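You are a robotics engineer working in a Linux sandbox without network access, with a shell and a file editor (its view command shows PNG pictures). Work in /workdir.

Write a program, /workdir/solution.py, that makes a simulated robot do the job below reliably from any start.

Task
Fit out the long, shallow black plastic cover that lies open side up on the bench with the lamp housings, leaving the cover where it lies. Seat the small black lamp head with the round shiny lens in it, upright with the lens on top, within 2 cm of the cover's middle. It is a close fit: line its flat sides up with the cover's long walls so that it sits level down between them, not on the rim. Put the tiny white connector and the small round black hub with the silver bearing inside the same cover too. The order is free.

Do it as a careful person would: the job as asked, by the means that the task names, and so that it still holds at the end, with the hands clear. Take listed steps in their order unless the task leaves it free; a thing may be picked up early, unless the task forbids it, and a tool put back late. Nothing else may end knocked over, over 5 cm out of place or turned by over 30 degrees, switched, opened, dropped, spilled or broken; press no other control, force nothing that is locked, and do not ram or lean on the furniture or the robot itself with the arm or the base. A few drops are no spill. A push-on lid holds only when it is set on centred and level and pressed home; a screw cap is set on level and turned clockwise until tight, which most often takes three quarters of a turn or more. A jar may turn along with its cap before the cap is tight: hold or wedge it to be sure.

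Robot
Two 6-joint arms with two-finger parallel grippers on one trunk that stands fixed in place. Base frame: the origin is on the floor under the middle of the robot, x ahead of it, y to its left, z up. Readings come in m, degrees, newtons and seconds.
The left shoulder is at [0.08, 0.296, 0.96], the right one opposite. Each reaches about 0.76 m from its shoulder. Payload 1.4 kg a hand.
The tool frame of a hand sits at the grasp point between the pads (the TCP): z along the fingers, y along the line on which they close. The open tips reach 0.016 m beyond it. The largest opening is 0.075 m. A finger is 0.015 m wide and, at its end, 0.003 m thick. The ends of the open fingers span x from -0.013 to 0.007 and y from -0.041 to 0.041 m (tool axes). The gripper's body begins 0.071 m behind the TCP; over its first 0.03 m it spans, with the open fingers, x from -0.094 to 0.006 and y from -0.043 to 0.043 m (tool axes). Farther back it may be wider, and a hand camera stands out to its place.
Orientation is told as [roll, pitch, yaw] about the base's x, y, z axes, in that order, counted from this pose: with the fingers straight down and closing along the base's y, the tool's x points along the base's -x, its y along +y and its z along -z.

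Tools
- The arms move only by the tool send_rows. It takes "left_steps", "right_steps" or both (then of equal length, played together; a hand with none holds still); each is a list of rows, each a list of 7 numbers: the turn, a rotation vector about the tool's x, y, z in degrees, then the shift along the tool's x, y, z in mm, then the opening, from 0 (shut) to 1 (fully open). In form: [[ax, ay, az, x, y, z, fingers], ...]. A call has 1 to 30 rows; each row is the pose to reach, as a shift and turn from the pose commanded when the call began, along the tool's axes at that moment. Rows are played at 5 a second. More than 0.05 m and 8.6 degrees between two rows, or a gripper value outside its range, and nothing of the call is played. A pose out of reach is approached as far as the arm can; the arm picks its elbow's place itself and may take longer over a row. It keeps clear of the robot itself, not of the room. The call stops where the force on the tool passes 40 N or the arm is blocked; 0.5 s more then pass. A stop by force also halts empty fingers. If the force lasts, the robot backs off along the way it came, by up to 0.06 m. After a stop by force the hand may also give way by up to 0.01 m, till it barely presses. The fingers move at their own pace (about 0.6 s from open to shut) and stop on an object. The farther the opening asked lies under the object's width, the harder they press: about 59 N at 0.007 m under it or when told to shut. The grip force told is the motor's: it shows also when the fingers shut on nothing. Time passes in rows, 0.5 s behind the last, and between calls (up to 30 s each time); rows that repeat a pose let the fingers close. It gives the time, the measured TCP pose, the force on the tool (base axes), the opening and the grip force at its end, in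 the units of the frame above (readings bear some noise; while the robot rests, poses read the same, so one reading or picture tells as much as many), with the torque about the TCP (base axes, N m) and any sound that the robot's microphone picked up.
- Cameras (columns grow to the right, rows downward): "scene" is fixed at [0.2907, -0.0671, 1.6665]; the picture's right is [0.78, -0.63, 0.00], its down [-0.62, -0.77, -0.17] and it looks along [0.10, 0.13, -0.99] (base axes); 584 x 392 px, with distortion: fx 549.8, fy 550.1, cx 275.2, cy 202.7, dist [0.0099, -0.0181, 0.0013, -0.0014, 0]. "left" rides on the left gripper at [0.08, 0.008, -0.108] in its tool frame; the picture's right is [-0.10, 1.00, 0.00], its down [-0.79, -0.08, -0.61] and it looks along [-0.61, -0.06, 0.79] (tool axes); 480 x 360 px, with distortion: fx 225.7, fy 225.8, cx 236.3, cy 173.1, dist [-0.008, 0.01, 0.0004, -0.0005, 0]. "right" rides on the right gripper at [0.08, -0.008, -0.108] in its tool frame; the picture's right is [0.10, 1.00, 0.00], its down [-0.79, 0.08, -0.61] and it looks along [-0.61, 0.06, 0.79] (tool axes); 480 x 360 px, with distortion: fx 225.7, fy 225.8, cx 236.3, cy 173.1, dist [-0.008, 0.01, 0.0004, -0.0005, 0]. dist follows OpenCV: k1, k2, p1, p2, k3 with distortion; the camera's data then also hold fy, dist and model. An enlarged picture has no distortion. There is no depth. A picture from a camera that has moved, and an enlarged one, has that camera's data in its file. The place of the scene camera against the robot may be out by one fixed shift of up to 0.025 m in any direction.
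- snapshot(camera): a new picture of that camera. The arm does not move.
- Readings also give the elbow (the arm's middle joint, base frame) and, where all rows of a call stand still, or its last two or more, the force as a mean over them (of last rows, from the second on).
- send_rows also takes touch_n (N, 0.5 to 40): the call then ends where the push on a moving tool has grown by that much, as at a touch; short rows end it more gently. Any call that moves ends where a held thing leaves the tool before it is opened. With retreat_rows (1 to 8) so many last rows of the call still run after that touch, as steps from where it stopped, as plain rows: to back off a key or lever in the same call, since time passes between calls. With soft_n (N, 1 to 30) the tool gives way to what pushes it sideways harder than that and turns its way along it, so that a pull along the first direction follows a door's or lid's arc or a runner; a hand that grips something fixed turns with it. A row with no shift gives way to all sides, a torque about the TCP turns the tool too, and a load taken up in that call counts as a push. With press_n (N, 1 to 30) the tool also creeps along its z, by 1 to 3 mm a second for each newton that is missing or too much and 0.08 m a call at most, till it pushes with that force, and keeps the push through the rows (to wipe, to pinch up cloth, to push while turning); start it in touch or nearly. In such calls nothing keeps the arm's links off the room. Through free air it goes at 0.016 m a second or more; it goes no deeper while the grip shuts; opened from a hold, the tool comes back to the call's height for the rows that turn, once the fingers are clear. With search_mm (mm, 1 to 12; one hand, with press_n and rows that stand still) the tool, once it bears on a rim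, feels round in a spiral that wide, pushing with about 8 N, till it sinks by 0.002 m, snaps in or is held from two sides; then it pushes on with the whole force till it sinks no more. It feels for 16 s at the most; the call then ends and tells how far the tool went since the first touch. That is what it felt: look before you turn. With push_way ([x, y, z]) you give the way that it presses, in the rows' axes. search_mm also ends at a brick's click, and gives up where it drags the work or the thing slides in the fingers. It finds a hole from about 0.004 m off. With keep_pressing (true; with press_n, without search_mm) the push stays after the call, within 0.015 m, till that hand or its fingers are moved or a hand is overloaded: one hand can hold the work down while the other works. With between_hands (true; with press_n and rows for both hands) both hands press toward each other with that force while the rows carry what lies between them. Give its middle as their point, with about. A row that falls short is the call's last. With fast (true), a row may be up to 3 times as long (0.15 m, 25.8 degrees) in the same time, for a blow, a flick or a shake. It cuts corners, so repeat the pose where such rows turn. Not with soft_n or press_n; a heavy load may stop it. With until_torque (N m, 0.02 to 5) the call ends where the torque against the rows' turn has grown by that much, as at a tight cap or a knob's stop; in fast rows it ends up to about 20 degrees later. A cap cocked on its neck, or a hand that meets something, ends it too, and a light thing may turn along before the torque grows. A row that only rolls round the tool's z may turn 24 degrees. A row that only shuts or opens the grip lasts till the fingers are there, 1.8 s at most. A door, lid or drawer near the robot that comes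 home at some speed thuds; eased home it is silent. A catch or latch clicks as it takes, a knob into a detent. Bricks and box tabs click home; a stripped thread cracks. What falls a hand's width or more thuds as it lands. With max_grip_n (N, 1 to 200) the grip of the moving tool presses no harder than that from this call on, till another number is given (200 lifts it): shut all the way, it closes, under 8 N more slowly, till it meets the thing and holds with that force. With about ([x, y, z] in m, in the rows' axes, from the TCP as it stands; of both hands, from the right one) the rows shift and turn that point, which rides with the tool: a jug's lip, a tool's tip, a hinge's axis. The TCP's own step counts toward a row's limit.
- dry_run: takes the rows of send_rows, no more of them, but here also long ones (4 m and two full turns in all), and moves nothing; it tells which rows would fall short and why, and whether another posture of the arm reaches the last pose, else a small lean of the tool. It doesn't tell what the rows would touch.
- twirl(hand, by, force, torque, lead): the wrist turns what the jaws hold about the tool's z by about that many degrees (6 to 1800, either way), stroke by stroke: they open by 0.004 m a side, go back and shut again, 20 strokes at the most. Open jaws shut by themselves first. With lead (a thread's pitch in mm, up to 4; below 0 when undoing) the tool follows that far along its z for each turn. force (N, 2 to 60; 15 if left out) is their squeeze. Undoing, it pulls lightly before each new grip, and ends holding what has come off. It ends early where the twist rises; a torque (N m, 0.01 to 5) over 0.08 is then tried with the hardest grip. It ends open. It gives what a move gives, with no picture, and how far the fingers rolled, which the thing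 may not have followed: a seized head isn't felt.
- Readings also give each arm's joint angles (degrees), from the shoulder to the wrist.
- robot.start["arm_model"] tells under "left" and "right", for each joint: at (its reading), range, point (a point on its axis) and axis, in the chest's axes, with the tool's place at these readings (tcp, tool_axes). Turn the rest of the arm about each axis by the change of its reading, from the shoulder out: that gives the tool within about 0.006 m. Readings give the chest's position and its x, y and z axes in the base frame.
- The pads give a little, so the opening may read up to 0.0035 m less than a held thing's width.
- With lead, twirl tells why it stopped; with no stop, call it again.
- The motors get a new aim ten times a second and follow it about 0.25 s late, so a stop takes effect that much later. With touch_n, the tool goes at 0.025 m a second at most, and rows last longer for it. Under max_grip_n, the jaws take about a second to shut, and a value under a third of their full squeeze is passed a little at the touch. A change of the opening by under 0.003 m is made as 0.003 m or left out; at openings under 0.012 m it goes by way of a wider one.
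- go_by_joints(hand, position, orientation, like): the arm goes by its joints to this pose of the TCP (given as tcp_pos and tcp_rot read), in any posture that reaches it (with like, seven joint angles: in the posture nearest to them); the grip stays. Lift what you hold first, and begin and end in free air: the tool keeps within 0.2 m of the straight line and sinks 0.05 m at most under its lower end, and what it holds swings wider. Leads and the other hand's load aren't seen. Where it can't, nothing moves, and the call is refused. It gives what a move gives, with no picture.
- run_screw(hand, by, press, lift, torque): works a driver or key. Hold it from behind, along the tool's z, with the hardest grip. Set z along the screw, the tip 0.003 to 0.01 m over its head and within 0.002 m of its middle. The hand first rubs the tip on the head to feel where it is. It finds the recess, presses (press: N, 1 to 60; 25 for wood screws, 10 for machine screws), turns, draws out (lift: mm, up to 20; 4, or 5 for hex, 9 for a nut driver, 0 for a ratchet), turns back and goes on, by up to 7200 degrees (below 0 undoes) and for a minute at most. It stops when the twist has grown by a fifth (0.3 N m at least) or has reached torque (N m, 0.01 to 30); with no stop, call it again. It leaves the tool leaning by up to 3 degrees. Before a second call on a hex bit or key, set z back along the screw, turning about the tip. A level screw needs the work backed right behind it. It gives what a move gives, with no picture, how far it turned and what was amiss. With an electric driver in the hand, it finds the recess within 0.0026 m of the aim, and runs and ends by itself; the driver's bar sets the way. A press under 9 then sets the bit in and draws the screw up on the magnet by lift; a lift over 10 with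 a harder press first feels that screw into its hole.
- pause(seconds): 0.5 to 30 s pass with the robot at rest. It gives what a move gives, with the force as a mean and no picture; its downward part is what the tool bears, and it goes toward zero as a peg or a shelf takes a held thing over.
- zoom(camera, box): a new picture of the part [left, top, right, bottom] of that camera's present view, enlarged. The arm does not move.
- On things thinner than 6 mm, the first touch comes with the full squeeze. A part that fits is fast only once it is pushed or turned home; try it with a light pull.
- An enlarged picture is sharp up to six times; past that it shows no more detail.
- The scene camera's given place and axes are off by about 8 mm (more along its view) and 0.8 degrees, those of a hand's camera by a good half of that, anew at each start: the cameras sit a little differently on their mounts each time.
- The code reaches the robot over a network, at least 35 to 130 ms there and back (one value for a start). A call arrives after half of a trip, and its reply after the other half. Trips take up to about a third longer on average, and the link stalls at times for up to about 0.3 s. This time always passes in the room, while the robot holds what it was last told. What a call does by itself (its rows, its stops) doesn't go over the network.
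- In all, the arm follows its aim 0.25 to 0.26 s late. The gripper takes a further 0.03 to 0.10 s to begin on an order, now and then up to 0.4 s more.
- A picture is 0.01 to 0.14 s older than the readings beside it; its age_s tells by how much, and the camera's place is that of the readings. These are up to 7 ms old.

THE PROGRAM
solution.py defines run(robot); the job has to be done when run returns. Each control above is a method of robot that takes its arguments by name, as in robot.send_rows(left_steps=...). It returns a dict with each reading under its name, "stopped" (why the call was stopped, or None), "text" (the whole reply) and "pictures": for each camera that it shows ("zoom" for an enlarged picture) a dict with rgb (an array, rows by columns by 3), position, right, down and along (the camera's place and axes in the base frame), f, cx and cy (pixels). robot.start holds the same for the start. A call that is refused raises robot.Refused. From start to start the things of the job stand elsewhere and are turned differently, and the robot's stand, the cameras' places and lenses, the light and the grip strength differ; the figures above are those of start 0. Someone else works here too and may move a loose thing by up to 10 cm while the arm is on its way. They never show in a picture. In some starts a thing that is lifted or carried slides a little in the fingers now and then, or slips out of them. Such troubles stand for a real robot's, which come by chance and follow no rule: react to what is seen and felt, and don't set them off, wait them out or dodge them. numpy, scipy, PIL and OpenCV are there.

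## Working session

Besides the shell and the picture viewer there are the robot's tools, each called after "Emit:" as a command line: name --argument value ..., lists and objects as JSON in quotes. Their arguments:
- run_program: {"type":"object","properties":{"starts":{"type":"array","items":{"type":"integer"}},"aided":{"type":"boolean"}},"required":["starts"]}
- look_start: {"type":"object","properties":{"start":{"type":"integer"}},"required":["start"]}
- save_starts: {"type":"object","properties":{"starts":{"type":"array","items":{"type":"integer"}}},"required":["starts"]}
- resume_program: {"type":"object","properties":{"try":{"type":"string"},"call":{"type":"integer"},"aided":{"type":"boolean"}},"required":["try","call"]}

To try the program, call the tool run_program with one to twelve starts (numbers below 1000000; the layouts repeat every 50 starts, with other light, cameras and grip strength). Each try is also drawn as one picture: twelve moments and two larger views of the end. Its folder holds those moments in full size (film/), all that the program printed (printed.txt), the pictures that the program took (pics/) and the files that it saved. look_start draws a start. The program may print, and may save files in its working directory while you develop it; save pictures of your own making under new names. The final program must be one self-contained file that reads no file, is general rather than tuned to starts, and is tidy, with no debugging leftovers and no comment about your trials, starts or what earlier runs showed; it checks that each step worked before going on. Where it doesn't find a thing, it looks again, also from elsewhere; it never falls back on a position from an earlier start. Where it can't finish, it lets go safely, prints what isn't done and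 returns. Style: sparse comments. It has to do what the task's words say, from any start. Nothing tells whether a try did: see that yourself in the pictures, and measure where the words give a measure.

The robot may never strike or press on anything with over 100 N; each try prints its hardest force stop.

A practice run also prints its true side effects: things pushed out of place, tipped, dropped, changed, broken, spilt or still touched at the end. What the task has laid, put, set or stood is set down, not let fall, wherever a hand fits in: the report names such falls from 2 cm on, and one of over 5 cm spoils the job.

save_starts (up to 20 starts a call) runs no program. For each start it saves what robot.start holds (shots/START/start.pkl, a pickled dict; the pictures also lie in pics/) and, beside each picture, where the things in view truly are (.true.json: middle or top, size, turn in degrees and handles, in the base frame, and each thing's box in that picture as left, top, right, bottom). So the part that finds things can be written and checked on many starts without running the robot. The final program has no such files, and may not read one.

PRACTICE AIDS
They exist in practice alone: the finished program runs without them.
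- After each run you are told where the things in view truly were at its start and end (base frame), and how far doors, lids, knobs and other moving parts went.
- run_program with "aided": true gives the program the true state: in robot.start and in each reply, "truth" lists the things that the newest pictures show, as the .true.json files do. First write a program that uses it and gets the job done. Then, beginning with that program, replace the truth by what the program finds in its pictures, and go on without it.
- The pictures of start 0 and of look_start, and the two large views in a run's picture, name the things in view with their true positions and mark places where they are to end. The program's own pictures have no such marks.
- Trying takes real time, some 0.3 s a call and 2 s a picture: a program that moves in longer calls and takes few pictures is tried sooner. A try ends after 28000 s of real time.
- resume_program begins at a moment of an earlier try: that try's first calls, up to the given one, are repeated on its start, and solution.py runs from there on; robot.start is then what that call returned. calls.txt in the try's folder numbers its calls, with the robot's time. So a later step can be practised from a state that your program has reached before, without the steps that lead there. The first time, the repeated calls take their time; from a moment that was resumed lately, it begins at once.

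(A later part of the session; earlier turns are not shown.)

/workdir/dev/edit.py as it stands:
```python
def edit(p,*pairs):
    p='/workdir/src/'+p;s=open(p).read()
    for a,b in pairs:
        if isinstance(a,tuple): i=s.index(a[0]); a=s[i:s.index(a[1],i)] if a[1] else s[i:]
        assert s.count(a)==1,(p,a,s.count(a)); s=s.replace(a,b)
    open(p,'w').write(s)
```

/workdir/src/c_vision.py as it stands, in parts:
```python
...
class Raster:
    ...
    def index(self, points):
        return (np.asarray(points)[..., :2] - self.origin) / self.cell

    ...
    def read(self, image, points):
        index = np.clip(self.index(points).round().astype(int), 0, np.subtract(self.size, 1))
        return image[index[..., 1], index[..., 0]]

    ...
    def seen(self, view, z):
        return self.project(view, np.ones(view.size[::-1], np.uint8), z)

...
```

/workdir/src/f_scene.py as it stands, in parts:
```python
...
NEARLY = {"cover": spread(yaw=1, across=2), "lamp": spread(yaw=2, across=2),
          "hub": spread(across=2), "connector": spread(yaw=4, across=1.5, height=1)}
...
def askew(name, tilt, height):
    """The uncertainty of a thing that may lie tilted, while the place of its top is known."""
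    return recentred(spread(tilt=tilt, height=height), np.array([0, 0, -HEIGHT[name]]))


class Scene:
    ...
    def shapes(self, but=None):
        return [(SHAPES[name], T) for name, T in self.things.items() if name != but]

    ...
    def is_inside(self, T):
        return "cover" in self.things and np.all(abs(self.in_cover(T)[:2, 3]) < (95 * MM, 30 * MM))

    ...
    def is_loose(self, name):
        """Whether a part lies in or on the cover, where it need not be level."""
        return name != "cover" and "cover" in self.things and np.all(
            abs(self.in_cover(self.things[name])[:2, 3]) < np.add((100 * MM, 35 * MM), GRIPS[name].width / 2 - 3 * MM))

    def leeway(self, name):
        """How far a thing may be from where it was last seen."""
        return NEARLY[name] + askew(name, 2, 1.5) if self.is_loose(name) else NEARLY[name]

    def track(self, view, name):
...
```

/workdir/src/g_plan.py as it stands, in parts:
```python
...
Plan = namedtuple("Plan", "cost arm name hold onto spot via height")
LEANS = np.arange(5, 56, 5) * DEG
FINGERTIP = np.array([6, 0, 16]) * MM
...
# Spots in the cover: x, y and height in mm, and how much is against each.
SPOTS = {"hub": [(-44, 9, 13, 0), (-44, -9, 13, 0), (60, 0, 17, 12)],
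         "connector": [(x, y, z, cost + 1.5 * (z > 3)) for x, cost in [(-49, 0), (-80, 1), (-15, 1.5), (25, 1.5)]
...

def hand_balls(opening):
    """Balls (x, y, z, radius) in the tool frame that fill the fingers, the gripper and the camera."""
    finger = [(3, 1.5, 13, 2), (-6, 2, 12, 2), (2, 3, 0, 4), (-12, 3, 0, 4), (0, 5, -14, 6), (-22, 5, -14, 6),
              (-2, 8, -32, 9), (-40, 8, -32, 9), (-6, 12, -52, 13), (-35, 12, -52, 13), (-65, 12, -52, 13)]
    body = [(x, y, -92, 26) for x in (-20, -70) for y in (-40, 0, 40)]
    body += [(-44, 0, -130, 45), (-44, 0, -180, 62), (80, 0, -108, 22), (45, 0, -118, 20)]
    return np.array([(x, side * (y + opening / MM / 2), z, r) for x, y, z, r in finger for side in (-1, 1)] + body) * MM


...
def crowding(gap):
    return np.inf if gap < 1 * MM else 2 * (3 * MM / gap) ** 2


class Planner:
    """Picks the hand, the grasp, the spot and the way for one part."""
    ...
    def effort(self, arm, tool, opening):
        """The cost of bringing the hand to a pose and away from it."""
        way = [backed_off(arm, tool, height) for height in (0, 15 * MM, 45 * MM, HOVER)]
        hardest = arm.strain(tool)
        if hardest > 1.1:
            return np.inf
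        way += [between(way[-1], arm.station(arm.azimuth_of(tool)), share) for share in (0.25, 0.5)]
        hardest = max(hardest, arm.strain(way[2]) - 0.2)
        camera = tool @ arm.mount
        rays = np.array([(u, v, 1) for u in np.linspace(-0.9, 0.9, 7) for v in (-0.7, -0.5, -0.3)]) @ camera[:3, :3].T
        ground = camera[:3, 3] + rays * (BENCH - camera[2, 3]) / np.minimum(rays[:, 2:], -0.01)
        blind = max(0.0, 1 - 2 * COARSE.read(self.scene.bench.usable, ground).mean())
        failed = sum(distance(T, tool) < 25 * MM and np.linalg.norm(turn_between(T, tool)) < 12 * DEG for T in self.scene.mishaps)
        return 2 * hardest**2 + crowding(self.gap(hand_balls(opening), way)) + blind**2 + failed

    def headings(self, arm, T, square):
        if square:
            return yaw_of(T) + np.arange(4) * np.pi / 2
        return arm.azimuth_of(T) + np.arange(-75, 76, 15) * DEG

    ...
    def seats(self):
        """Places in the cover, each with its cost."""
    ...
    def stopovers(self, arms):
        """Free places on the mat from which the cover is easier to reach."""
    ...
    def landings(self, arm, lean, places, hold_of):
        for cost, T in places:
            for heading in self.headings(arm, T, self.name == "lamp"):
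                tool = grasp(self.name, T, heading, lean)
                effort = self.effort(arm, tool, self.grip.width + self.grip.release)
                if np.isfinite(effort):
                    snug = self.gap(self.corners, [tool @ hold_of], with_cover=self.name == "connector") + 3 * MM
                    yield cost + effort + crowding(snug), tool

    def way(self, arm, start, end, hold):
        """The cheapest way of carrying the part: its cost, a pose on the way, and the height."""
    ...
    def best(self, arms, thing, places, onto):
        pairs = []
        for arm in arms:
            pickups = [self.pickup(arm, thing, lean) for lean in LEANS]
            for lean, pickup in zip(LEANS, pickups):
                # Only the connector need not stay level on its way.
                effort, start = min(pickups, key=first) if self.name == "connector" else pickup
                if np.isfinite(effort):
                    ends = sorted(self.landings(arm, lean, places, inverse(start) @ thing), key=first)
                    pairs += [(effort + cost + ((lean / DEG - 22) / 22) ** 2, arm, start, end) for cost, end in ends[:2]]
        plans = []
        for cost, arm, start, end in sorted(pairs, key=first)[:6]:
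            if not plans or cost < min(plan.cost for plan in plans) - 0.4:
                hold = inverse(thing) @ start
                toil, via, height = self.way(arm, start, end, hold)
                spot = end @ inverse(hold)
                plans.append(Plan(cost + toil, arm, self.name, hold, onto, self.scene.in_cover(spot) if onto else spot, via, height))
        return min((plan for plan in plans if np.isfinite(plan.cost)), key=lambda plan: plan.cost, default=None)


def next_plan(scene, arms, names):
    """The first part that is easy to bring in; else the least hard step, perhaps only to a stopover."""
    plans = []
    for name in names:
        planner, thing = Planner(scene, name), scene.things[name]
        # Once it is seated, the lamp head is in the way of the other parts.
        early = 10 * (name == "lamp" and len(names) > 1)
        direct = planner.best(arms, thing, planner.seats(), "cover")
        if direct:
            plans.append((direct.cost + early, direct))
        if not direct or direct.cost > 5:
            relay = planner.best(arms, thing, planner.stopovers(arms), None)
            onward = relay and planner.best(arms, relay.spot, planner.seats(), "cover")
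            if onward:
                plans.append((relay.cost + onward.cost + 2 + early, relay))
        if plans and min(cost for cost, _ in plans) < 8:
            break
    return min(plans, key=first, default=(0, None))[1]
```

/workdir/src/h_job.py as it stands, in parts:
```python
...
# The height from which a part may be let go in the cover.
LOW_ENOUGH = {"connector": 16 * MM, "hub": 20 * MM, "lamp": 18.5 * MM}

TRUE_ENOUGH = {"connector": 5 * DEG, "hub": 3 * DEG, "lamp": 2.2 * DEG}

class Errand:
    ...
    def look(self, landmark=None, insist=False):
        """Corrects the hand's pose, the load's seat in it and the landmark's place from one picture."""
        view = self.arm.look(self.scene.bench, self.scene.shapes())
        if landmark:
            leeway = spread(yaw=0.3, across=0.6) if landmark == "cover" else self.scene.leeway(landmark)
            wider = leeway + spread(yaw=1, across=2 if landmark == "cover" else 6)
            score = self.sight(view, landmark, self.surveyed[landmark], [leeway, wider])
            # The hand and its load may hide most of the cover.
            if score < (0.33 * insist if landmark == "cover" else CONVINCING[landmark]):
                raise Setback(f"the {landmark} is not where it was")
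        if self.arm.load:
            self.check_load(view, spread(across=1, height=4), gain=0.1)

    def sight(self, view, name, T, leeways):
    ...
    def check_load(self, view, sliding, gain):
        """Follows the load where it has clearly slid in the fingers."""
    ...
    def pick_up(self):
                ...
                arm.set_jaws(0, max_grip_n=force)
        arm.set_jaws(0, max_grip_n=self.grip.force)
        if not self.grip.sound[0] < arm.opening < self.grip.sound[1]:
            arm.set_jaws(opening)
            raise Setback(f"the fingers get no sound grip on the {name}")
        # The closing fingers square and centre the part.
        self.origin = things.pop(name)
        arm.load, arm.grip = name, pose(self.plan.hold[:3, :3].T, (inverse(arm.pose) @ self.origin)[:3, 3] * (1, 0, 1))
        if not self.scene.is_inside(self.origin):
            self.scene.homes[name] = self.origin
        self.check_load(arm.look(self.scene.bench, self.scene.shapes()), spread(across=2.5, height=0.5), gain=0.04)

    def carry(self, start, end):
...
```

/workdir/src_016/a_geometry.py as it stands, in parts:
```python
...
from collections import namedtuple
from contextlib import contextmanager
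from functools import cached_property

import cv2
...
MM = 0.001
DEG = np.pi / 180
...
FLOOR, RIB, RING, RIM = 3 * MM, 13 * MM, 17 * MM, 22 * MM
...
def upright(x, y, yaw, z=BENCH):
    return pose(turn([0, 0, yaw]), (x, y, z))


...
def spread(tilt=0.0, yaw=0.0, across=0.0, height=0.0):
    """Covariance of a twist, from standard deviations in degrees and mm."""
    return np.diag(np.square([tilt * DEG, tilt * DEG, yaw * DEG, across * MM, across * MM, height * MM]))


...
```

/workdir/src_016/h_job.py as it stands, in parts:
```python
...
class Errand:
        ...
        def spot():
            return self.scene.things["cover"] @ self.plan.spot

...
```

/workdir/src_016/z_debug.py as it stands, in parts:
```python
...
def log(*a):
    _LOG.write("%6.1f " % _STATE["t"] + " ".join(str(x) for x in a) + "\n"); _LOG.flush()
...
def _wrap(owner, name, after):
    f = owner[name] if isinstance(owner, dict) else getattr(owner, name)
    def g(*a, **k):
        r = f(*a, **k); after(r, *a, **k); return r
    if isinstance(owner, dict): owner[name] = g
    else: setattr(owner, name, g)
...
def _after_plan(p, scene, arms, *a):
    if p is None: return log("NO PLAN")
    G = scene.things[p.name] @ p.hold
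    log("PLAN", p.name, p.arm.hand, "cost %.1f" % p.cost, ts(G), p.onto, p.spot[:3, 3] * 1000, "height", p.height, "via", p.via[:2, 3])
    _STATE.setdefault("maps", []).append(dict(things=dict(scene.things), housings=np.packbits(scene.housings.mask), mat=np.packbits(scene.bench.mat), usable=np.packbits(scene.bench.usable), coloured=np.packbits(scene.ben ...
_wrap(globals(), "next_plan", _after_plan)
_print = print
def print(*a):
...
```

```bash
cd /workdir && python - <<'E'
import sys; sys.path.append('dev')
from edit import edit
edit('h_job.py',
('''            wider = leeway + spread(yaw=1, across=2 if landmark == "cover" else 6)
''','''            wider = leeway + spread(yaw=1, across=2) if landmark == "cover" else self.scene.leeway(landmark, 3)
'''),
('''        if self.arm.load:
            self.check_load(view, spread(across=1, height=4), gain=0.1)
''','''        # The connector has no room to slide, and its white is lost against a light background.
        if self.arm.load in ("hub", "lamp"):
            self.check_load(view, spread(across=1, height=4), gain=0.1)
'''),
('''"lamp": 18.5 * MM}

TRUE''','''"lamp": 18.5 * MM}
TRUE'''),
('''        if not self.scene.is_inside(self.origin):
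            self.scene.homes[name] = self.origin
        self.check_load(arm.look(self.scene.bench, self.scene.shapes()), spread(across=2.5, height=0.5), gain=0.04)
''','''        from_cover = self.scene.is_inside(self.origin)
        if not from_cover:
            self.scene.homes[name] = self.origin
        view = arm.look(self.scene.bench, self.scene.shapes())
        self.check_load(view, spread(across=2.5, height=3 if from_cover else 0.5), gain=0.04)
'''),
)
edit('f_scene.py',
('''    def leeway(self, name):
        """How far a thing may be from where it was last seen."""
        return NEARLY[name] + askew(name, 2, 1.5) if self.is_loose(name) else NEARLY[name]
''','''    def leeway(self, name, times=1):
        """How far a thing may be from where it was last seen."""
        cov = NEARLY[name] + spread(across=3 * (times - 1))
        return cov + askew(name, 2 * times, 1.5) if self.is_loose(name) else cov
'''),
)
edit('a_geometry.py',('from contextlib import contextmanager\n','from contextlib import contextmanager\nfrom copy import copy\n'))
edit('g_plan.py',
('''SPOTS = {"hub": [(-44, 9, 13, 0), (-44, -9, 13, 0), (60, 0, 17, 12)],''',
'''SPOTS = {"hub": [(x, y, 13, cost) for x, cost in [(-44, 0), (-40, 2)] for y in (-9, 9)] + [(60, 0, 17, 20)],'''),
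('''

def hand_balls''','''
# The cost of each degree by which a part is tipped on its way.
TIPPING = {"connector": 0.0, "hub": 0.3, "lamp": 100.0}


def hand_balls'''),
('if hardest > 1.1:','if hardest > 1.2:'),
('''                # Only the connector need not stay level on its way.
                effort, start = min(pickups, key=first) if self.name == "connector" else pickup
                if np.isfinite(effort):
''','''                tipping = TIPPING[self.name] * abs(LEANS - lean) / DEG
                effort, start = min(((cost + extra, T) for (cost, T), extra in zip(pickups, tipping)), key=first)
                if effort < 100:
'''),
('for lean, pickup in zip(LEANS, pickups):','for lean in LEANS:'),
('LEANS = np.arange(5, 56, 5) * DEG','LEANS = np.arange(5, 61, 5) * DEG'),
('''            for heading in self.headings(arm, T, self.name == "lamp"):
''','''            for k, heading in enumerate(self.headings(arm, T, self.name == "lamp")):
'''),
('''                    yield cost + effort + crowding(snug), tool
''','''                    # Fingers on the lamp head's wall sides steady it as they open.
                    yield cost + effort + crowding(snug) + 2 * (self.name == "lamp" and k % 2), tool
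'''),
)
s=open('src/g_plan.py').read()
s=s[:s.index('def next_plan')]+'''def cheapest(scene, arms, name):
    """The cost of bringing a part in, directly or by way of a stopover, and the first step of that."""
    planner, thing = Planner(scene, name), scene.things[name]
    direct = planner.best(arms, thing, planner.seats(), "cover")
    options = [(direct.cost if direct else np.inf, direct)]
    if options[0][0] > 5:
        relay = planner.best(arms, thing, planner.stopovers(arms), None)
        onward = relay and planner.best(arms, relay.spot, planner.seats(), "cover")
        if onward:
            options.append((relay.cost + onward.cost + 2, relay))
    return min(options, key=first)


def next_plan(scene, arms, names):
    """The first part that is easy to bring in, else the least hard one."""
    options = [(np.inf, None)]
    for name in names:
        cost, plan = cheapest(scene, arms, name)
        if plan and name == "lamp" and len(names) > 1:
            # The lamp head goes first only if the others are then easier to bring in.
            later = copy(scene)
            later.things = dict(scene.things, lamp=scene.things["cover"] @ upright(8 * MM, 0, 0, RIB))
            cost = min(100, 2 + max(cheapest(later, arms, other)[0] for other in names[:-1]))
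        options.append((cost, plan))
        if cost < 8:
            break
    return min(options, key=first)[1]
'''
open('src/g_plan.py','w').write(s)
edit('z_debug.py',
('coloured=np.packbits(scene.bench.coloured)))','coloured=np.packbits(scene.bench.coloured), arms=[(a.twist, a.offset, a.mount) for a in arms]))'),
('_print = print','''_wrap(Planner, "best", lambda r, p, arms, thing, places, onto: log("  option", p.name, onto, r and "%s %.1f %s" % (r.arm.hand, r.cost, r.spot[:3, 3] * 1000)))
_print = print'''))
E
./build.sh; cd dev; nproc; (python t3.py $(seq 0 2 39) > /tmp/a.txt &  python t3.py $(seq 1 2 39) > /tmp/b.txt; wait); sort -n /tmp/a.txt /tmp/b.txt | sed 's/  */ /g; s/\[ /[/g'
```

```text
1640 solution.py
2
 0 | con r 4.8 L5 s0.0/0.3 [-49 11 16] | hub r 2.8 L50 s0.1/0.4 [-44 -9 13] | lam l 1.7 L45 s0.0/0.2 [8 0 13] t9
 1 | con r 2.2 L5 s0.2/0.4 [-48 -15 5] | hub l 1.5 L40 s0.0/0.1 [-44 9 13] | lam r 1.3 L35 s0.0/0.0 [8 0 13] t11
 2 | con r 1.4 L5 s0.3/0.0 [-49 15 5] | hub r 2.8 L50 s0.2/0.0 [-44 -9 13] | lam r 0.8 L30 s0.0/0.0 [8 0 13] t13
 3 | con r 1.5 L5 s0.0/0.2 [-49 -15 5] | hub l 1.4 L40 s0.0/0.0 [-44 9 13] | lam r 0.8 L25 s0.0/0.0 [8 0 13] t12
 4 | con r 6.4 L20 s0.2/0.8 [-49 -16 3] | hub l 3.9 L45 s0.0/0.6 [-44 9 13] | lam r 0.7 L20 s0.0/0.0 [8 0 13] t26
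 5 | con r 2.1 L5 s0.4/0.0 [-49 14 5] | hub l 0.8 L25 s0.0/0.0 RELAY | hub r 1.2 L25 s0.0/0.0 [-44 -9 13] | lam r 1.6 L35 s0.0/0.4 [8 0 13] t19
 6 | con l 2.0 L5 s0.0/0.0 [-49 21 6] | hub l 1.5 L40 s0.0/0.0 [-44 -9 13] | lam r 0.7 L20 s0.0/0.0 [8 0 13] t14
 7 | con r 1.9 L5 s0.5/0.2 [-49 15 4] | hub l 1.5 L40 s0.0/0.1 [-44 -9 13] | lam r 1.2 L35 s0.0/0.0 [8 0 13] t12
 8 | con r 2.1 L5 s0.0/0.3 [-49 -15 4] | hub r 1.0 L30 s0.2/0.0 [-44 9 13] | lam r 1.1 L25 s0.0/0.0 [8 0 13] t13
 9 | con r 3.2 L10 s0.0/0.0 [-49 -15 4] | hub l 1.2 L35 s0.0/0.2 [-44 9 13] | lam r 1.2 L30 s0.0/0.3 [8 0 13] t16
10 | con r 2.1 L5 s0.0/0.0 [-49 15 5] | hub r 2.3 L45 s0.1/0.0 [-44 -9 13] | lam l 2.1 L45 s0.0/0.4 [8 0 13] t14
11 | con r 2.2 L5 s0.0/0.0 [-49 15 5] | hub r 1.3 L35 s0.0/0.0 [-44 -9 13] | lam r 0.9 L25 s0.0/0.3 [8 0 13] t13
12 | con l 2.4 L5 s0.1/0.4 [-49 20 5] | hub l 1.2 L25 s0.0/0.0 [-44 -9 13] | lam l 1.9 L35 s0.0/0.0 [8 0 13] t19
13 | con r 6.5 L35 s0.2/0.5 [25 -18 3] | hub l 0.3 L25 s0.0/0.0 RELAY | hub r 1.6 L45 s0.0/0.1 [-44 -9 13] | lam r 2.0 L40 s0.0/0.1 [8 0 13] t26
14 | con r 3.0 L5 s0.0/0.5 [-49 13 6] | hub r 1.5 L40 s0.0/0.1 [-44 -9 13] | lam l 0.8 L30 s0.0/0.1 [8 0 13] t12
15 | con r 2.0 L15 s0.0/0.0 [-49 -19 4] | lam r 1.0 L40 s0.0/0.0 [8 0 13] | hub l 3.8 L50 s0.9/0.0 RELAY | hub r 6.9 L30 s0.0/0.0 [-44 9 13] t49
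16 | con l 4.1 L10 s0.3/0.5 [-49 -13 5] | hub l 2.4 L40 s0.0/0.7 [-44 9 13] | lam r 2.2 L45 s0.0/0.4 [8 0 13] t9
17 | con r 1.5 L5 s0.0/0.3 [-49 -15 5] | hub l 1.4 L35 s0.0/0.3 [-44 9 13] | lam r 0.9 L25 s0.0/0.0 [8 0 13] t15
18 | con r 1.7 L5 s0.0/0.3 [-49 -15 4] | hub r 0.8 L25 s0.0/0.0 [-44 9 13] | lam r 0.9 L25 s0.0/0.0 [8 0 13] t14
19 | con r 1.7 L5 s0.5/0.1 [-49 15 5] | hub l 2.6 L50 s0.0/0.2 [-44 -9 13] | lam r 2.5 L45 s0.0/0.6 [8 0 13] t11
20 | con r 3.3 L25 s0.4/0.4 [-49 16 3] | hub r 1.3 L30 s0.1/0.0 [-44 -9 13] | lam r 1.7 L40 s0.0/0.0 [8 0 13] t10
21 | con r 2.2 L5 s0.0/0.1 [-49 14 5] | hub r 2.7 L50 s0.3/0.0 [-44 -9 13] | lam l 2.1 L45 s0.0/0.4 [8 0 13] t10
22 | con l 1.3 L5 s0.1/0.0 [-49 15 4] | hub l 1.1 L30 s0.0/0.0 [-44 -9 13] | lam r 1.0 L25 s0.0/0.0 [8 0 13] t18
23 | con r 1.8 L5 s0.2/0.3 [-49 14 5] | hub l 1.1 L35 s0.0/0.0 [-44 -9 13] | lam r 1.3 L35 s0.0/0.2 [8 0 13] t11
24 | con l 2.2 L5 s0.0/0.0 [-49 20 5] | hub l 1.4 L25 s0.2/0.0 [-44 -9 13] | lam l 1.5 L35 s0.0/0.0 [8 0 13] t20
25 | con l 5.9 L5 s0.2/0.4 [-50 -12 16] | hub r 1.9 L40 s0.2/0.2 [-44 9 13] | lam r 0.7 L25 s0.0/0.1 [8 0 13] t20
26 | con r 3.7 L30 s0.0/0.0 [-49 18 3] | hub r 1.0 L30 s0.0/0.0 [-44 -9 13] | lam r 0.8 L20 s0.0/0.0 [8 0 13] t14
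27 | con l 1.8 L5 s0.0/0.3 [-49 15 5] | hub l 1.1 L30 s0.0/0.0 [-44 -9 13] | lam r 0.9 L25 s0.1/0.0 [8 0 13] t12
28 | con r 1.3 L5 s0.0/0.0 [-49 15 4] | hub r 1.0 L30 s0.2/0.0 [-44 -9 13] | lam r 1.1 L20 s0.0/0.0 [8 0 13] t12
29 | con l 7.9 L15 s0.8/0.1 [25 -14 4] | hub l 2.1 L40 s0.0/0.4 [-44 -9 13] | lam r 2.1 L35 s0.0/0.2 [8 0 13] t17
30 | con l 3.2 L5 s0.0/0.6 [-49 22 7] | hub l 1.3 L35 s0.0/0.2 [-44 -9 13] | lam r 0.9 L25 s0.0/0.0 [8 0 13] t9
31 | hub l 6.5 L50 s0.0/0.9 [-46 -8 13] | con l 12.0 L40 s0.0/1.1 [24 19 12] | lam l 2.8 L50 s0.0/0.4 [7 0 13] t41
32 | con r 7.5 L10 s0.2/0.7 [-78 -16 13] | hub l 3.9 L45 s0.0/0.8 [-44 9 13] | lam r 4.1 L55 s0.0/0.0 [8 0 13] t14
33 | con r 2.0 L20 s0.0/0.0 [-49 -18 3] | hub l 1.1 L30 s0.0/0.2 [-44 9 13] | lam r 1.7 L30 s0.0/0.0 [8 0 13] t11
34 | con r 2.8 L10 s0.0/0.0 [-49 -15 4] | hub l 1.1 L30 s0.0/0.0 [-44 9 13] | lam r 2.9 L20 s0.0/0.2 [8 0 13] HIGH t13
35 | con r 4.2 L5 s0.5/0.6 [25 -14 5] | hub r 1.7 L45 s0.0/0.2 [-44 -9 13] | lam r 0.9 L25 s0.0/0.0 [8 0 13] t6
36 | con l 1.6 L10 s0.0/0.0 [-49 -15 4] | hub l 3.4 L30 s0.0/0.0 [-44 9 13] | lam r 0.8 L20 s0.0/0.0 [8 0 13] t14
37 | con r 5.9 L5 s0.0/0.7 [25 12 16] | hub l 2.7 L45 s0.0/0.3 [-44 9 13] | lam l 1.2 L35 s0.0/0.0 [8 0 13] t14
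38 | con l 1.2 L5 s0.0/0.0 [-49 15 5] | hub l 0.8 L25 s0.0/0.0 [-44 -9 13] | lam r 1.1 L30 s0.0/0.0 [8 0 13] t17
39 | con r 4.4 L30 s0.0/0.2 [-49 19 3] | hub l 1.3 L30 s0.0/0.3 [-44 -9 13] | lam l 0.9 L25 s0.0/0.1 [8 0 13] t10
```

Emit:
run_program --starts '[31,65,5,6,7,9,10,12,25,37,34,36]' --aided true

```text
start 31: the program ran to its end; ended at 264 s after 219 calls; force stops 0; side effects: none; picture: runs/021_start31/film.png
truly, at the start (base frame, m): lamp head middle [0.468, -0.061, 0.778], turned -145.0 degrees; black yoke cover middle [0.637, -0.009, 0.761], turned 173.0 degrees; dropped connector middle [0.426, -0.02, 0.753], turned 171.0 degrees; red-dot spindle hub middle [0.553, 0.143, 0.761], turned 76.0 degrees; insulating tape middle [0.417, 0.148, 0.759], turned 45.0 degrees; red-dot hub bearing middle [0.553, 0.143, 0.775], slid to 0.0 (shut 0.0, open 0.007)
truly, at the end (base frame, m): lamp head middle [0.635, -0.003, 0.791], turned -96.0 degrees; black yoke cover middle [0.637, -0.009, 0.761], turned 173.0 degrees; dropped connector middle [0.61, -0.027, 0.757], turned 117.0 degrees; red-dot spindle hub middle [0.685, -0.001, 0.77], turned 83.0 degrees
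truly, parts that move: red-dot hub bearing slides from 0 (shut) to 7 (open) mm: 0 at the start, 0 to 0 on the way, 0 at the end
263 done

start 65: the program ran to its end; ended at 257 s after 226 calls; force stops 0; side effects: none; picture: runs/021_start65/film.png
truly, at the start (base frame, m): lamp head middle [0.537, 0.065, 0.778], turned 117.0 degrees; black yoke cover middle [0.52, -0.091, 0.761], turned 50.0 degrees; dropped connector middle [0.476, -0.039, 0.753], turned 169.0 degrees; red-dot spindle hub middle [0.671, 0.009, 0.761], turned -41.0 degrees; insulating tape middle [0.417, 0.148, 0.759], turned 45.0 degrees; red-dot hub bearing middle [0.671, 0.009, 0.775], slid to 0.0 (shut 0.0, open 0.007)
truly, at the end (base frame, m): lamp head middle [0.523, -0.078, 0.791], turned 141.0 degrees; black yoke cover middle [0.52, -0.09, 0.761], turned 50.0 degrees; dropped connector middle [0.475, -0.117, 0.757], turned 144.0 degrees; red-dot spindle hub middle [0.5, -0.134, 0.771], turned 2.0 degrees; black lamp housing middle [0.665, 0.529, 0.845], turned 55.0 degrees
truly, parts that move: red-dot hub bearing slides from 0 (shut) to 7 (open) mm: 0 at the start, 0 to 0 on the way, 0 at the end
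256 done

start 5: the program ran to its end; ended at 341 s after 335 calls; force stops 0; side effects: none; picture: runs/021_start5/film.png
truly, at the start (base frame, m): lamp head middle [0.439, 0.012, 0.778], turned 149.0 degrees; black yoke cover middle [0.582, -0.084, 0.761], turned 62.0 degrees; dropped connector middle [0.364, -0.018, 0.753], turned -56.0 degrees; red-dot spindle hub middle [0.586, 0.175, 0.761], turned 155.0 degrees; insulating tape middle [0.417, 0.148, 0.759], turned 45.0 degrees; red-dot hub bearing middle [0.586, 0.175, 0.775], slid to 0.0 (shut 0.0, open 0.007)
truly, at the end (base frame, m): lamp head middle [0.579, -0.07, 0.791], turned 153.0 degrees; black yoke cover middle [0.579, -0.083, 0.761], turned 63.0 degrees; red-dot spindle hub middle [0.546, -0.117, 0.772], turned 174.0 degrees; black lamp housing middle [0.665, 0.529, 0.845], turned 55.0 degrees
truly, parts that move: red-dot hub bearing slides from 0 (shut) to 7 (open) mm: 0 at the start, 0 to 0 on the way, 0 at the end
229 the right arm stopped: stopped in row 7 (right hand): the held thing left the tool; the commanded pose is now the measured one
230 the lamp is not in the hand
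341 done

start 6: the program ran to its end; ended at 232 s after 210 calls; force stops 0; side effects: none; picture: runs/021_start6/film.png
truly, at the start (base frame, m): lamp head middle [0.376, 0.021, 0.778], turned -39.0 degrees; black yoke cover middle [0.471, -0.038, 0.761], turned -133.0 degrees; dropped connector middle [0.411, 0.07, 0.753], turned -179.0 degrees; red-dot spindle hub middle [0.61, 0.105, 0.761], turned 8.0 degrees; insulating tape middle [0.382, 0.184, 0.759], turned 45.0 degrees; red-dot hub bearing middle [0.61, 0.105, 0.775], slid to 0.0 (shut 0.0, open 0.007); black lamp housing middle [0.713, 0.167, 0.845], turned 31.0 degrees
truly, at the end (base frame, m): lamp head middle [0.459, -0.041, 0.791], turned -42.0 degrees; black yoke cover middle [0.47, -0.037, 0.761], turned -133.0 degrees; dropped connector middle [0.516, -0.015, 0.757], turned 130.0 degrees; red-dot spindle hub middle [0.489, 0.003, 0.77], turned -83.0 degrees; black lamp housing middle [0.63, 0.564, 0.845], turned 55.0 degrees; insulating tape middle [0.382, 0.184, 0.759], turned 45.0 degrees
truly, parts that move: red-dot hub bearing slides from 0 (shut) to 7 (open) mm: 0 at the start, 0 to 0 on the way, 0 at the end
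231 done

start 7: the program ran to its end; ended at 615 s after 603 calls; force stops 0; side effects: none; picture: runs/021_start7/film.png
truly, at the start (base frame, m): lamp head middle [0.321, 0.052, 0.778], turned 136.0 degrees; black yoke cover middle [0.542, -0.032, 0.761], turned 65.0 degrees; dropped connector middle [0.413, -0.125, 0.753], turned -65.0 degrees; red-dot spindle hub middle [0.401, 0.197, 0.761], turned 17.0 degrees; insulating tape middle [0.347, 0.148, 0.759], turned 45.0 degrees; red-dot hub bearing middle [0.401, 0.197, 0.775], slid to 0.0 (shut 0.0, open 0.007); black lamp housing middle [0.678, 0.131, 0.845], turned 31.0 degrees
truly, at the end (base frame, m): lamp head middle [0.256, 0.097, 0.778], turned 135.0 degrees; black yoke cover middle [0.543, -0.032, 0.761], turned 65.0 degrees; dropped connector middle [0.506, -0.07, 0.757], turned -20.0 degrees; red-dot spindle hub middle [0.536, -0.077, 0.771], turned -38.0 degrees
truly, parts that move: red-dot hub bearing slides from 0 (shut) to 7 (open) mm: 0 at the start, 0 to 0 on the way, 0 at the end
199 the lamp is not where it was
242 the right hand does not get to its place
288 the right hand does not get to its place
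332 the right hand does not get to its place
377 the right hand does not get to its place
420 the right hand does not get to its place
464 the right hand does not get to its place
508 the right hand does not get to its place
555 the right hand does not get to its place
602 the right hand does not get to its place
614 not done: lamp

start 9: the program ran to its end; ended at 332 s after 314 calls; force stops 0; side effects: none; picture: runs/021_start9/film.png
truly, at the start (base frame, m): lamp head middle [0.39, 0.023, 0.778], turned -4.0 degrees; black yoke cover middle [0.534, -0.079, 0.761], turned -93.0 degrees; dropped connector middle [0.332, 0.059, 0.753], turned 68.0 degrees; red-dot spindle hub middle [0.455, 0.158, 0.761], turned 56.0 degrees; insulating tape middle [0.347, 0.148, 0.759], turned 45.0 degrees; red-dot hub bearing middle [0.455, 0.158, 0.775], slid to 0.0 (shut 0.0, open 0.007); black lamp housing middle [0.678, 0.131, 0.845], turned 31.0 degrees; black lamp housing middle [0.595, 0.529, 0.845], turned 55.0 degrees
truly, at the end (base frame, m): lamp head middle [0.528, -0.085, 0.791], turned -5.0 degrees; black yoke cover middle [0.533, -0.078, 0.761], turned -94.0 degrees; dropped connector middle [0.525, -0.031, 0.757], turned 0.0 degrees; red-dot spindle hub middle [0.55, -0.037, 0.77], turned 72.0 degrees; black lamp housing middle [0.595, 0.529, 0.845], turned 55.0 degrees; insulating tape middle [0.347, 0.148, 0.759], turned 45.0 degrees
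truly, parts that move: red-dot hub bearing slides from 0 (shut) to 7 (open) mm: 0 at the start, 0 to 0 on the way, 0 at the end
155 the fingers get no sound grip on the hub
188 the left arm stopped: stopped in row 3 (left hand): the held thing left the tool; the commanded pose is now the measured one
331 done

start 10: the program ran to its end; ended at 346 s after 377 calls; force stops 0; side effects: none; picture: runs/021_start10/film.png
truly, at the start (base frame, m): lamp head middle [0.451, 0.075, 0.778], turned -25.0 degrees; black yoke cover middle [0.535, -0.064, 0.761], turned 98.0 degrees; dropped connector middle [0.338, -0.07, 0.752], turned -131.0 degrees; red-dot spindle hub middle [0.479, 0.168, 0.761], turned 166.0 degrees; insulating tape middle [0.347, 0.148, 0.759], turned 45.0 degrees; red-dot hub bearing middle [0.479, 0.168, 0.775], slid to 0.0 (shut 0.0, open 0.007); black lamp housing middle [0.678, 0.131, 0.845], turned 31.0 degrees
truly, at the end (base frame, m): lamp head middle [0.521, -0.06, 0.791], turned -82.0 degrees; black yoke cover middle [0.527, -0.064, 0.761], turned 98.0 degrees; dropped connector middle [0.522, -0.115, 0.757], turned -172.0 degrees; red-dot spindle hub middle [0.548, -0.108, 0.77], turned 141.0 degrees; black lamp housing middle [0.595, 0.529, 0.845], turned 55.0 degrees
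truly, parts that move: red-dot hub bearing slides from 0 (shut) to 7 (open) mm: 0 at the start, 0 to 0 on the way, 0 at the end
346 done

start 12: the program ran to its end; ended at 268 s after 256 calls; force stops 0; side effects: none; picture: runs/021_start12/film.png
truly, at the start (base frame, m): lamp head middle [0.505, 0.209, 0.778], turned 52.0 degrees; black yoke cover middle [0.454, -0.074, 0.761], turned -55.0 degrees; dropped connector middle [0.361, 0.126, 0.753], turned 81.0 degrees; red-dot spindle hub middle [0.525, 0.09, 0.761], turned 103.0 degrees; red-dot hub bearing middle [0.525, 0.09, 0.775], slid to 0.0 (shut 0.0, open 0.007); insulating tape middle [0.346, 0.219, 0.759], turned 45.0 degrees; black lamp housing middle [0.594, 0.6, 0.845], turned 55.0 degrees
truly, at the end (base frame, m): lamp head middle [0.454, -0.083, 0.791], turned 35.0 degrees; black yoke cover middle [0.453, -0.074, 0.761], turned -55.0 degrees; dropped connector middle [0.413, -0.043, 0.757], turned -150.0 degrees; red-dot spindle hub middle [0.439, -0.029, 0.77], turned 85.0 degrees; insulating tape middle [0.346, 0.219, 0.759], turned 45.0 degrees
truly, parts that move: red-dot hub bearing slides from 0 (shut) to 7 (open) mm: 0 at the start, 0 to 0 on the way, 0 at the end
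199 the lamp is not in the hand
267 done

start 25: the program ran to its end; ended at 278 s after 248 calls; force stops 0; side effects: none; picture: runs/021_start25/film.png
truly, at the start (base frame, m): lamp head middle [0.367, 0.02, 0.778], turned -55.0 degrees; black yoke cover middle [0.563, -0.081, 0.761], turned -147.0 degrees; dropped connector middle [0.404, -0.022, 0.753], turned 93.0 degrees; red-dot spindle hub middle [0.461, 0.16, 0.761], turned 25.0 degrees; insulating tape middle [0.347, 0.148, 0.759], turned 45.0 degrees; red-dot hub bearing middle [0.461, 0.16, 0.775], slid to 0.0 (shut 0.0, open 0.007); black lamp housing middle [0.678, 0.131, 0.845], turned 31.0 degrees
truly, at the end (base frame, m): lamp head middle [0.554, -0.081, 0.791], turned -56.0 degrees; black yoke cover middle [0.563, -0.08, 0.761], turned -147.0 degrees; dropped connector middle [0.535, -0.084, 0.757], turned 127.0 degrees; red-dot spindle hub middle [0.592, -0.044, 0.77], turned 41.0 degrees; black lamp housing middle [0.595, 0.529, 0.845], turned 55.0 degrees
truly, parts that move: red-dot hub bearing slides from 0 (shut) to 7 (open) mm: 0 at the start, 0 to 0 on the way, 0 at the end
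149 the hub is not where it was
277 done

start 37: the program ran to its end; ended at 278 s after 245 calls; force stops 0; side effects: none; picture: runs/021_start37/film.png
truly, at the start (base frame, m): lamp head middle [0.46, -0.018, 0.778], turned -42.0 degrees; black yoke cover middle [0.597, 0.051, 0.761], turned 155.0 degrees; dropped connector middle [0.264, 0.098, 0.753], turned -84.0 degrees; red-dot spindle hub middle [0.405, 0.282, 0.761], turned 45.0 degrees; insulating tape middle [0.347, 0.219, 0.759], turned 45.0 degrees; red-dot hub bearing middle [0.405, 0.282, 0.775], slid to 0.0 (shut 0.0, open 0.007); black lamp housing middle [0.678, 0.202, 0.845], turned 31.0 degrees
truly, at the end (base frame, m): lamp head middle [0.59, 0.047, 0.791], turned -25.0 degrees; black yoke cover middle [0.597, 0.05, 0.761], turned 155.0 degrees; dropped connector middle [0.566, 0.05, 0.757], turned -146.0 degrees; red-dot spindle hub middle [0.633, 0.018, 0.771], turned 66.0 degrees; insulating tape middle [0.347, 0.219, 0.759], turned 45.0 degrees
truly, parts that move: red-dot hub bearing slides from 0 (shut) to 7 (open) mm: 0 at the start, 0 to 0 on the way, 0 at the end
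85 the connector is not where it was
278 done

start 34: the program ran to its end; ended at 524 s after 498 calls; force stops 1, the hardest at 44 N; side effects: none; picture: runs/021_start34/film.png
truly, at the start (base frame, m): lamp head middle [0.33, 0.09, 0.778], turned -132.0 degrees; black yoke cover middle [0.465, -0.113, 0.761], turned -45.0 degrees; dropped connector middle [0.378, 0.015, 0.753], turned -83.0 degrees; red-dot spindle hub middle [0.454, 0.15, 0.761], turned 108.0 degrees; insulating tape middle [0.382, 0.184, 0.759], turned 45.0 degrees; red-dot hub bearing middle [0.454, 0.15, 0.775], slid to 0.0 (shut 0.0, open 0.007); black lamp housing middle [0.713, 0.167, 0.845], turned 31.0 degrees
truly, at the end (base frame, m): lamp head middle [0.467, -0.134, 0.789], turned 137.0 degrees; black yoke cover middle [0.468, -0.117, 0.762], turned -43.0 degrees; dropped connector middle [0.431, -0.066, 0.762], turned -72.0 degrees; red-dot spindle hub middle [0.427, -0.1, 0.769], turned 33.0 degrees; black lamp housing middle [0.63, 0.564, 0.845], turned 55.0 degrees; insulating tape middle [0.382, 0.184, 0.759], turned 45.0 degrees
truly, parts that move: red-dot hub bearing slides from 0 (shut) to 7 (open) mm: 0 at the start, 0 to 0 on the way, 0 at the end
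83 the connector is not where it was
355 the lamp is not where it was
387 the right arm stopped: stopped in row 4 (right hand): the force on the tool passed its limit at 44 N (the readings are from after the stop); the commanded pose is now the measured one
425 the right hand does not get to its place
468 the left hand does not get to its place
513 the hub is not in the hand
523 done

start 36: the program ran to its end; ended at 298 s after 279 calls; force stops 0; side effects: none; picture: runs/021_start36/film.png
truly, at the start (base frame, m): lamp head middle [0.313, 0.025, 0.778], turned 46.0 degrees; black yoke cover middle [0.431, -0.048, 0.761], turned -130.0 degrees; dropped connector middle [0.265, 0.093, 0.753], turned -60.0 degrees; red-dot spindle hub middle [0.484, 0.266, 0.761], turned -34.0 degrees; insulating tape middle [0.311, 0.184, 0.759], turned 45.0 degrees; red-dot hub bearing middle [0.484, 0.266, 0.775], slid to 0.0 (shut 0.0, open 0.007); black lamp housing middle [0.642, 0.167, 0.845], turned 31.0 degrees; black lamp housing middle [0.559, 0.564, 0.845], turned 55.0 degrees
truly, at the end (base frame, m): lamp head middle [0.423, -0.05, 0.791], turned 50.0 degrees; black yoke cover middle [0.432, -0.048, 0.761], turned -130.0 degrees; dropped connector middle [0.45, -0.002, 0.757], turned -40.0 degrees; red-dot spindle hub middle [0.469, -0.025, 0.771], turned -71.0 degrees; insulating tape middle [0.311, 0.184, 0.759], turned 45.0 degrees
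truly, parts that move: red-dot hub bearing slides from 0 (shut) to 7 (open) mm: 0 at the start, 0 to 0 on the way, 0 at the end
85 the connector is not where it was
298 done
```

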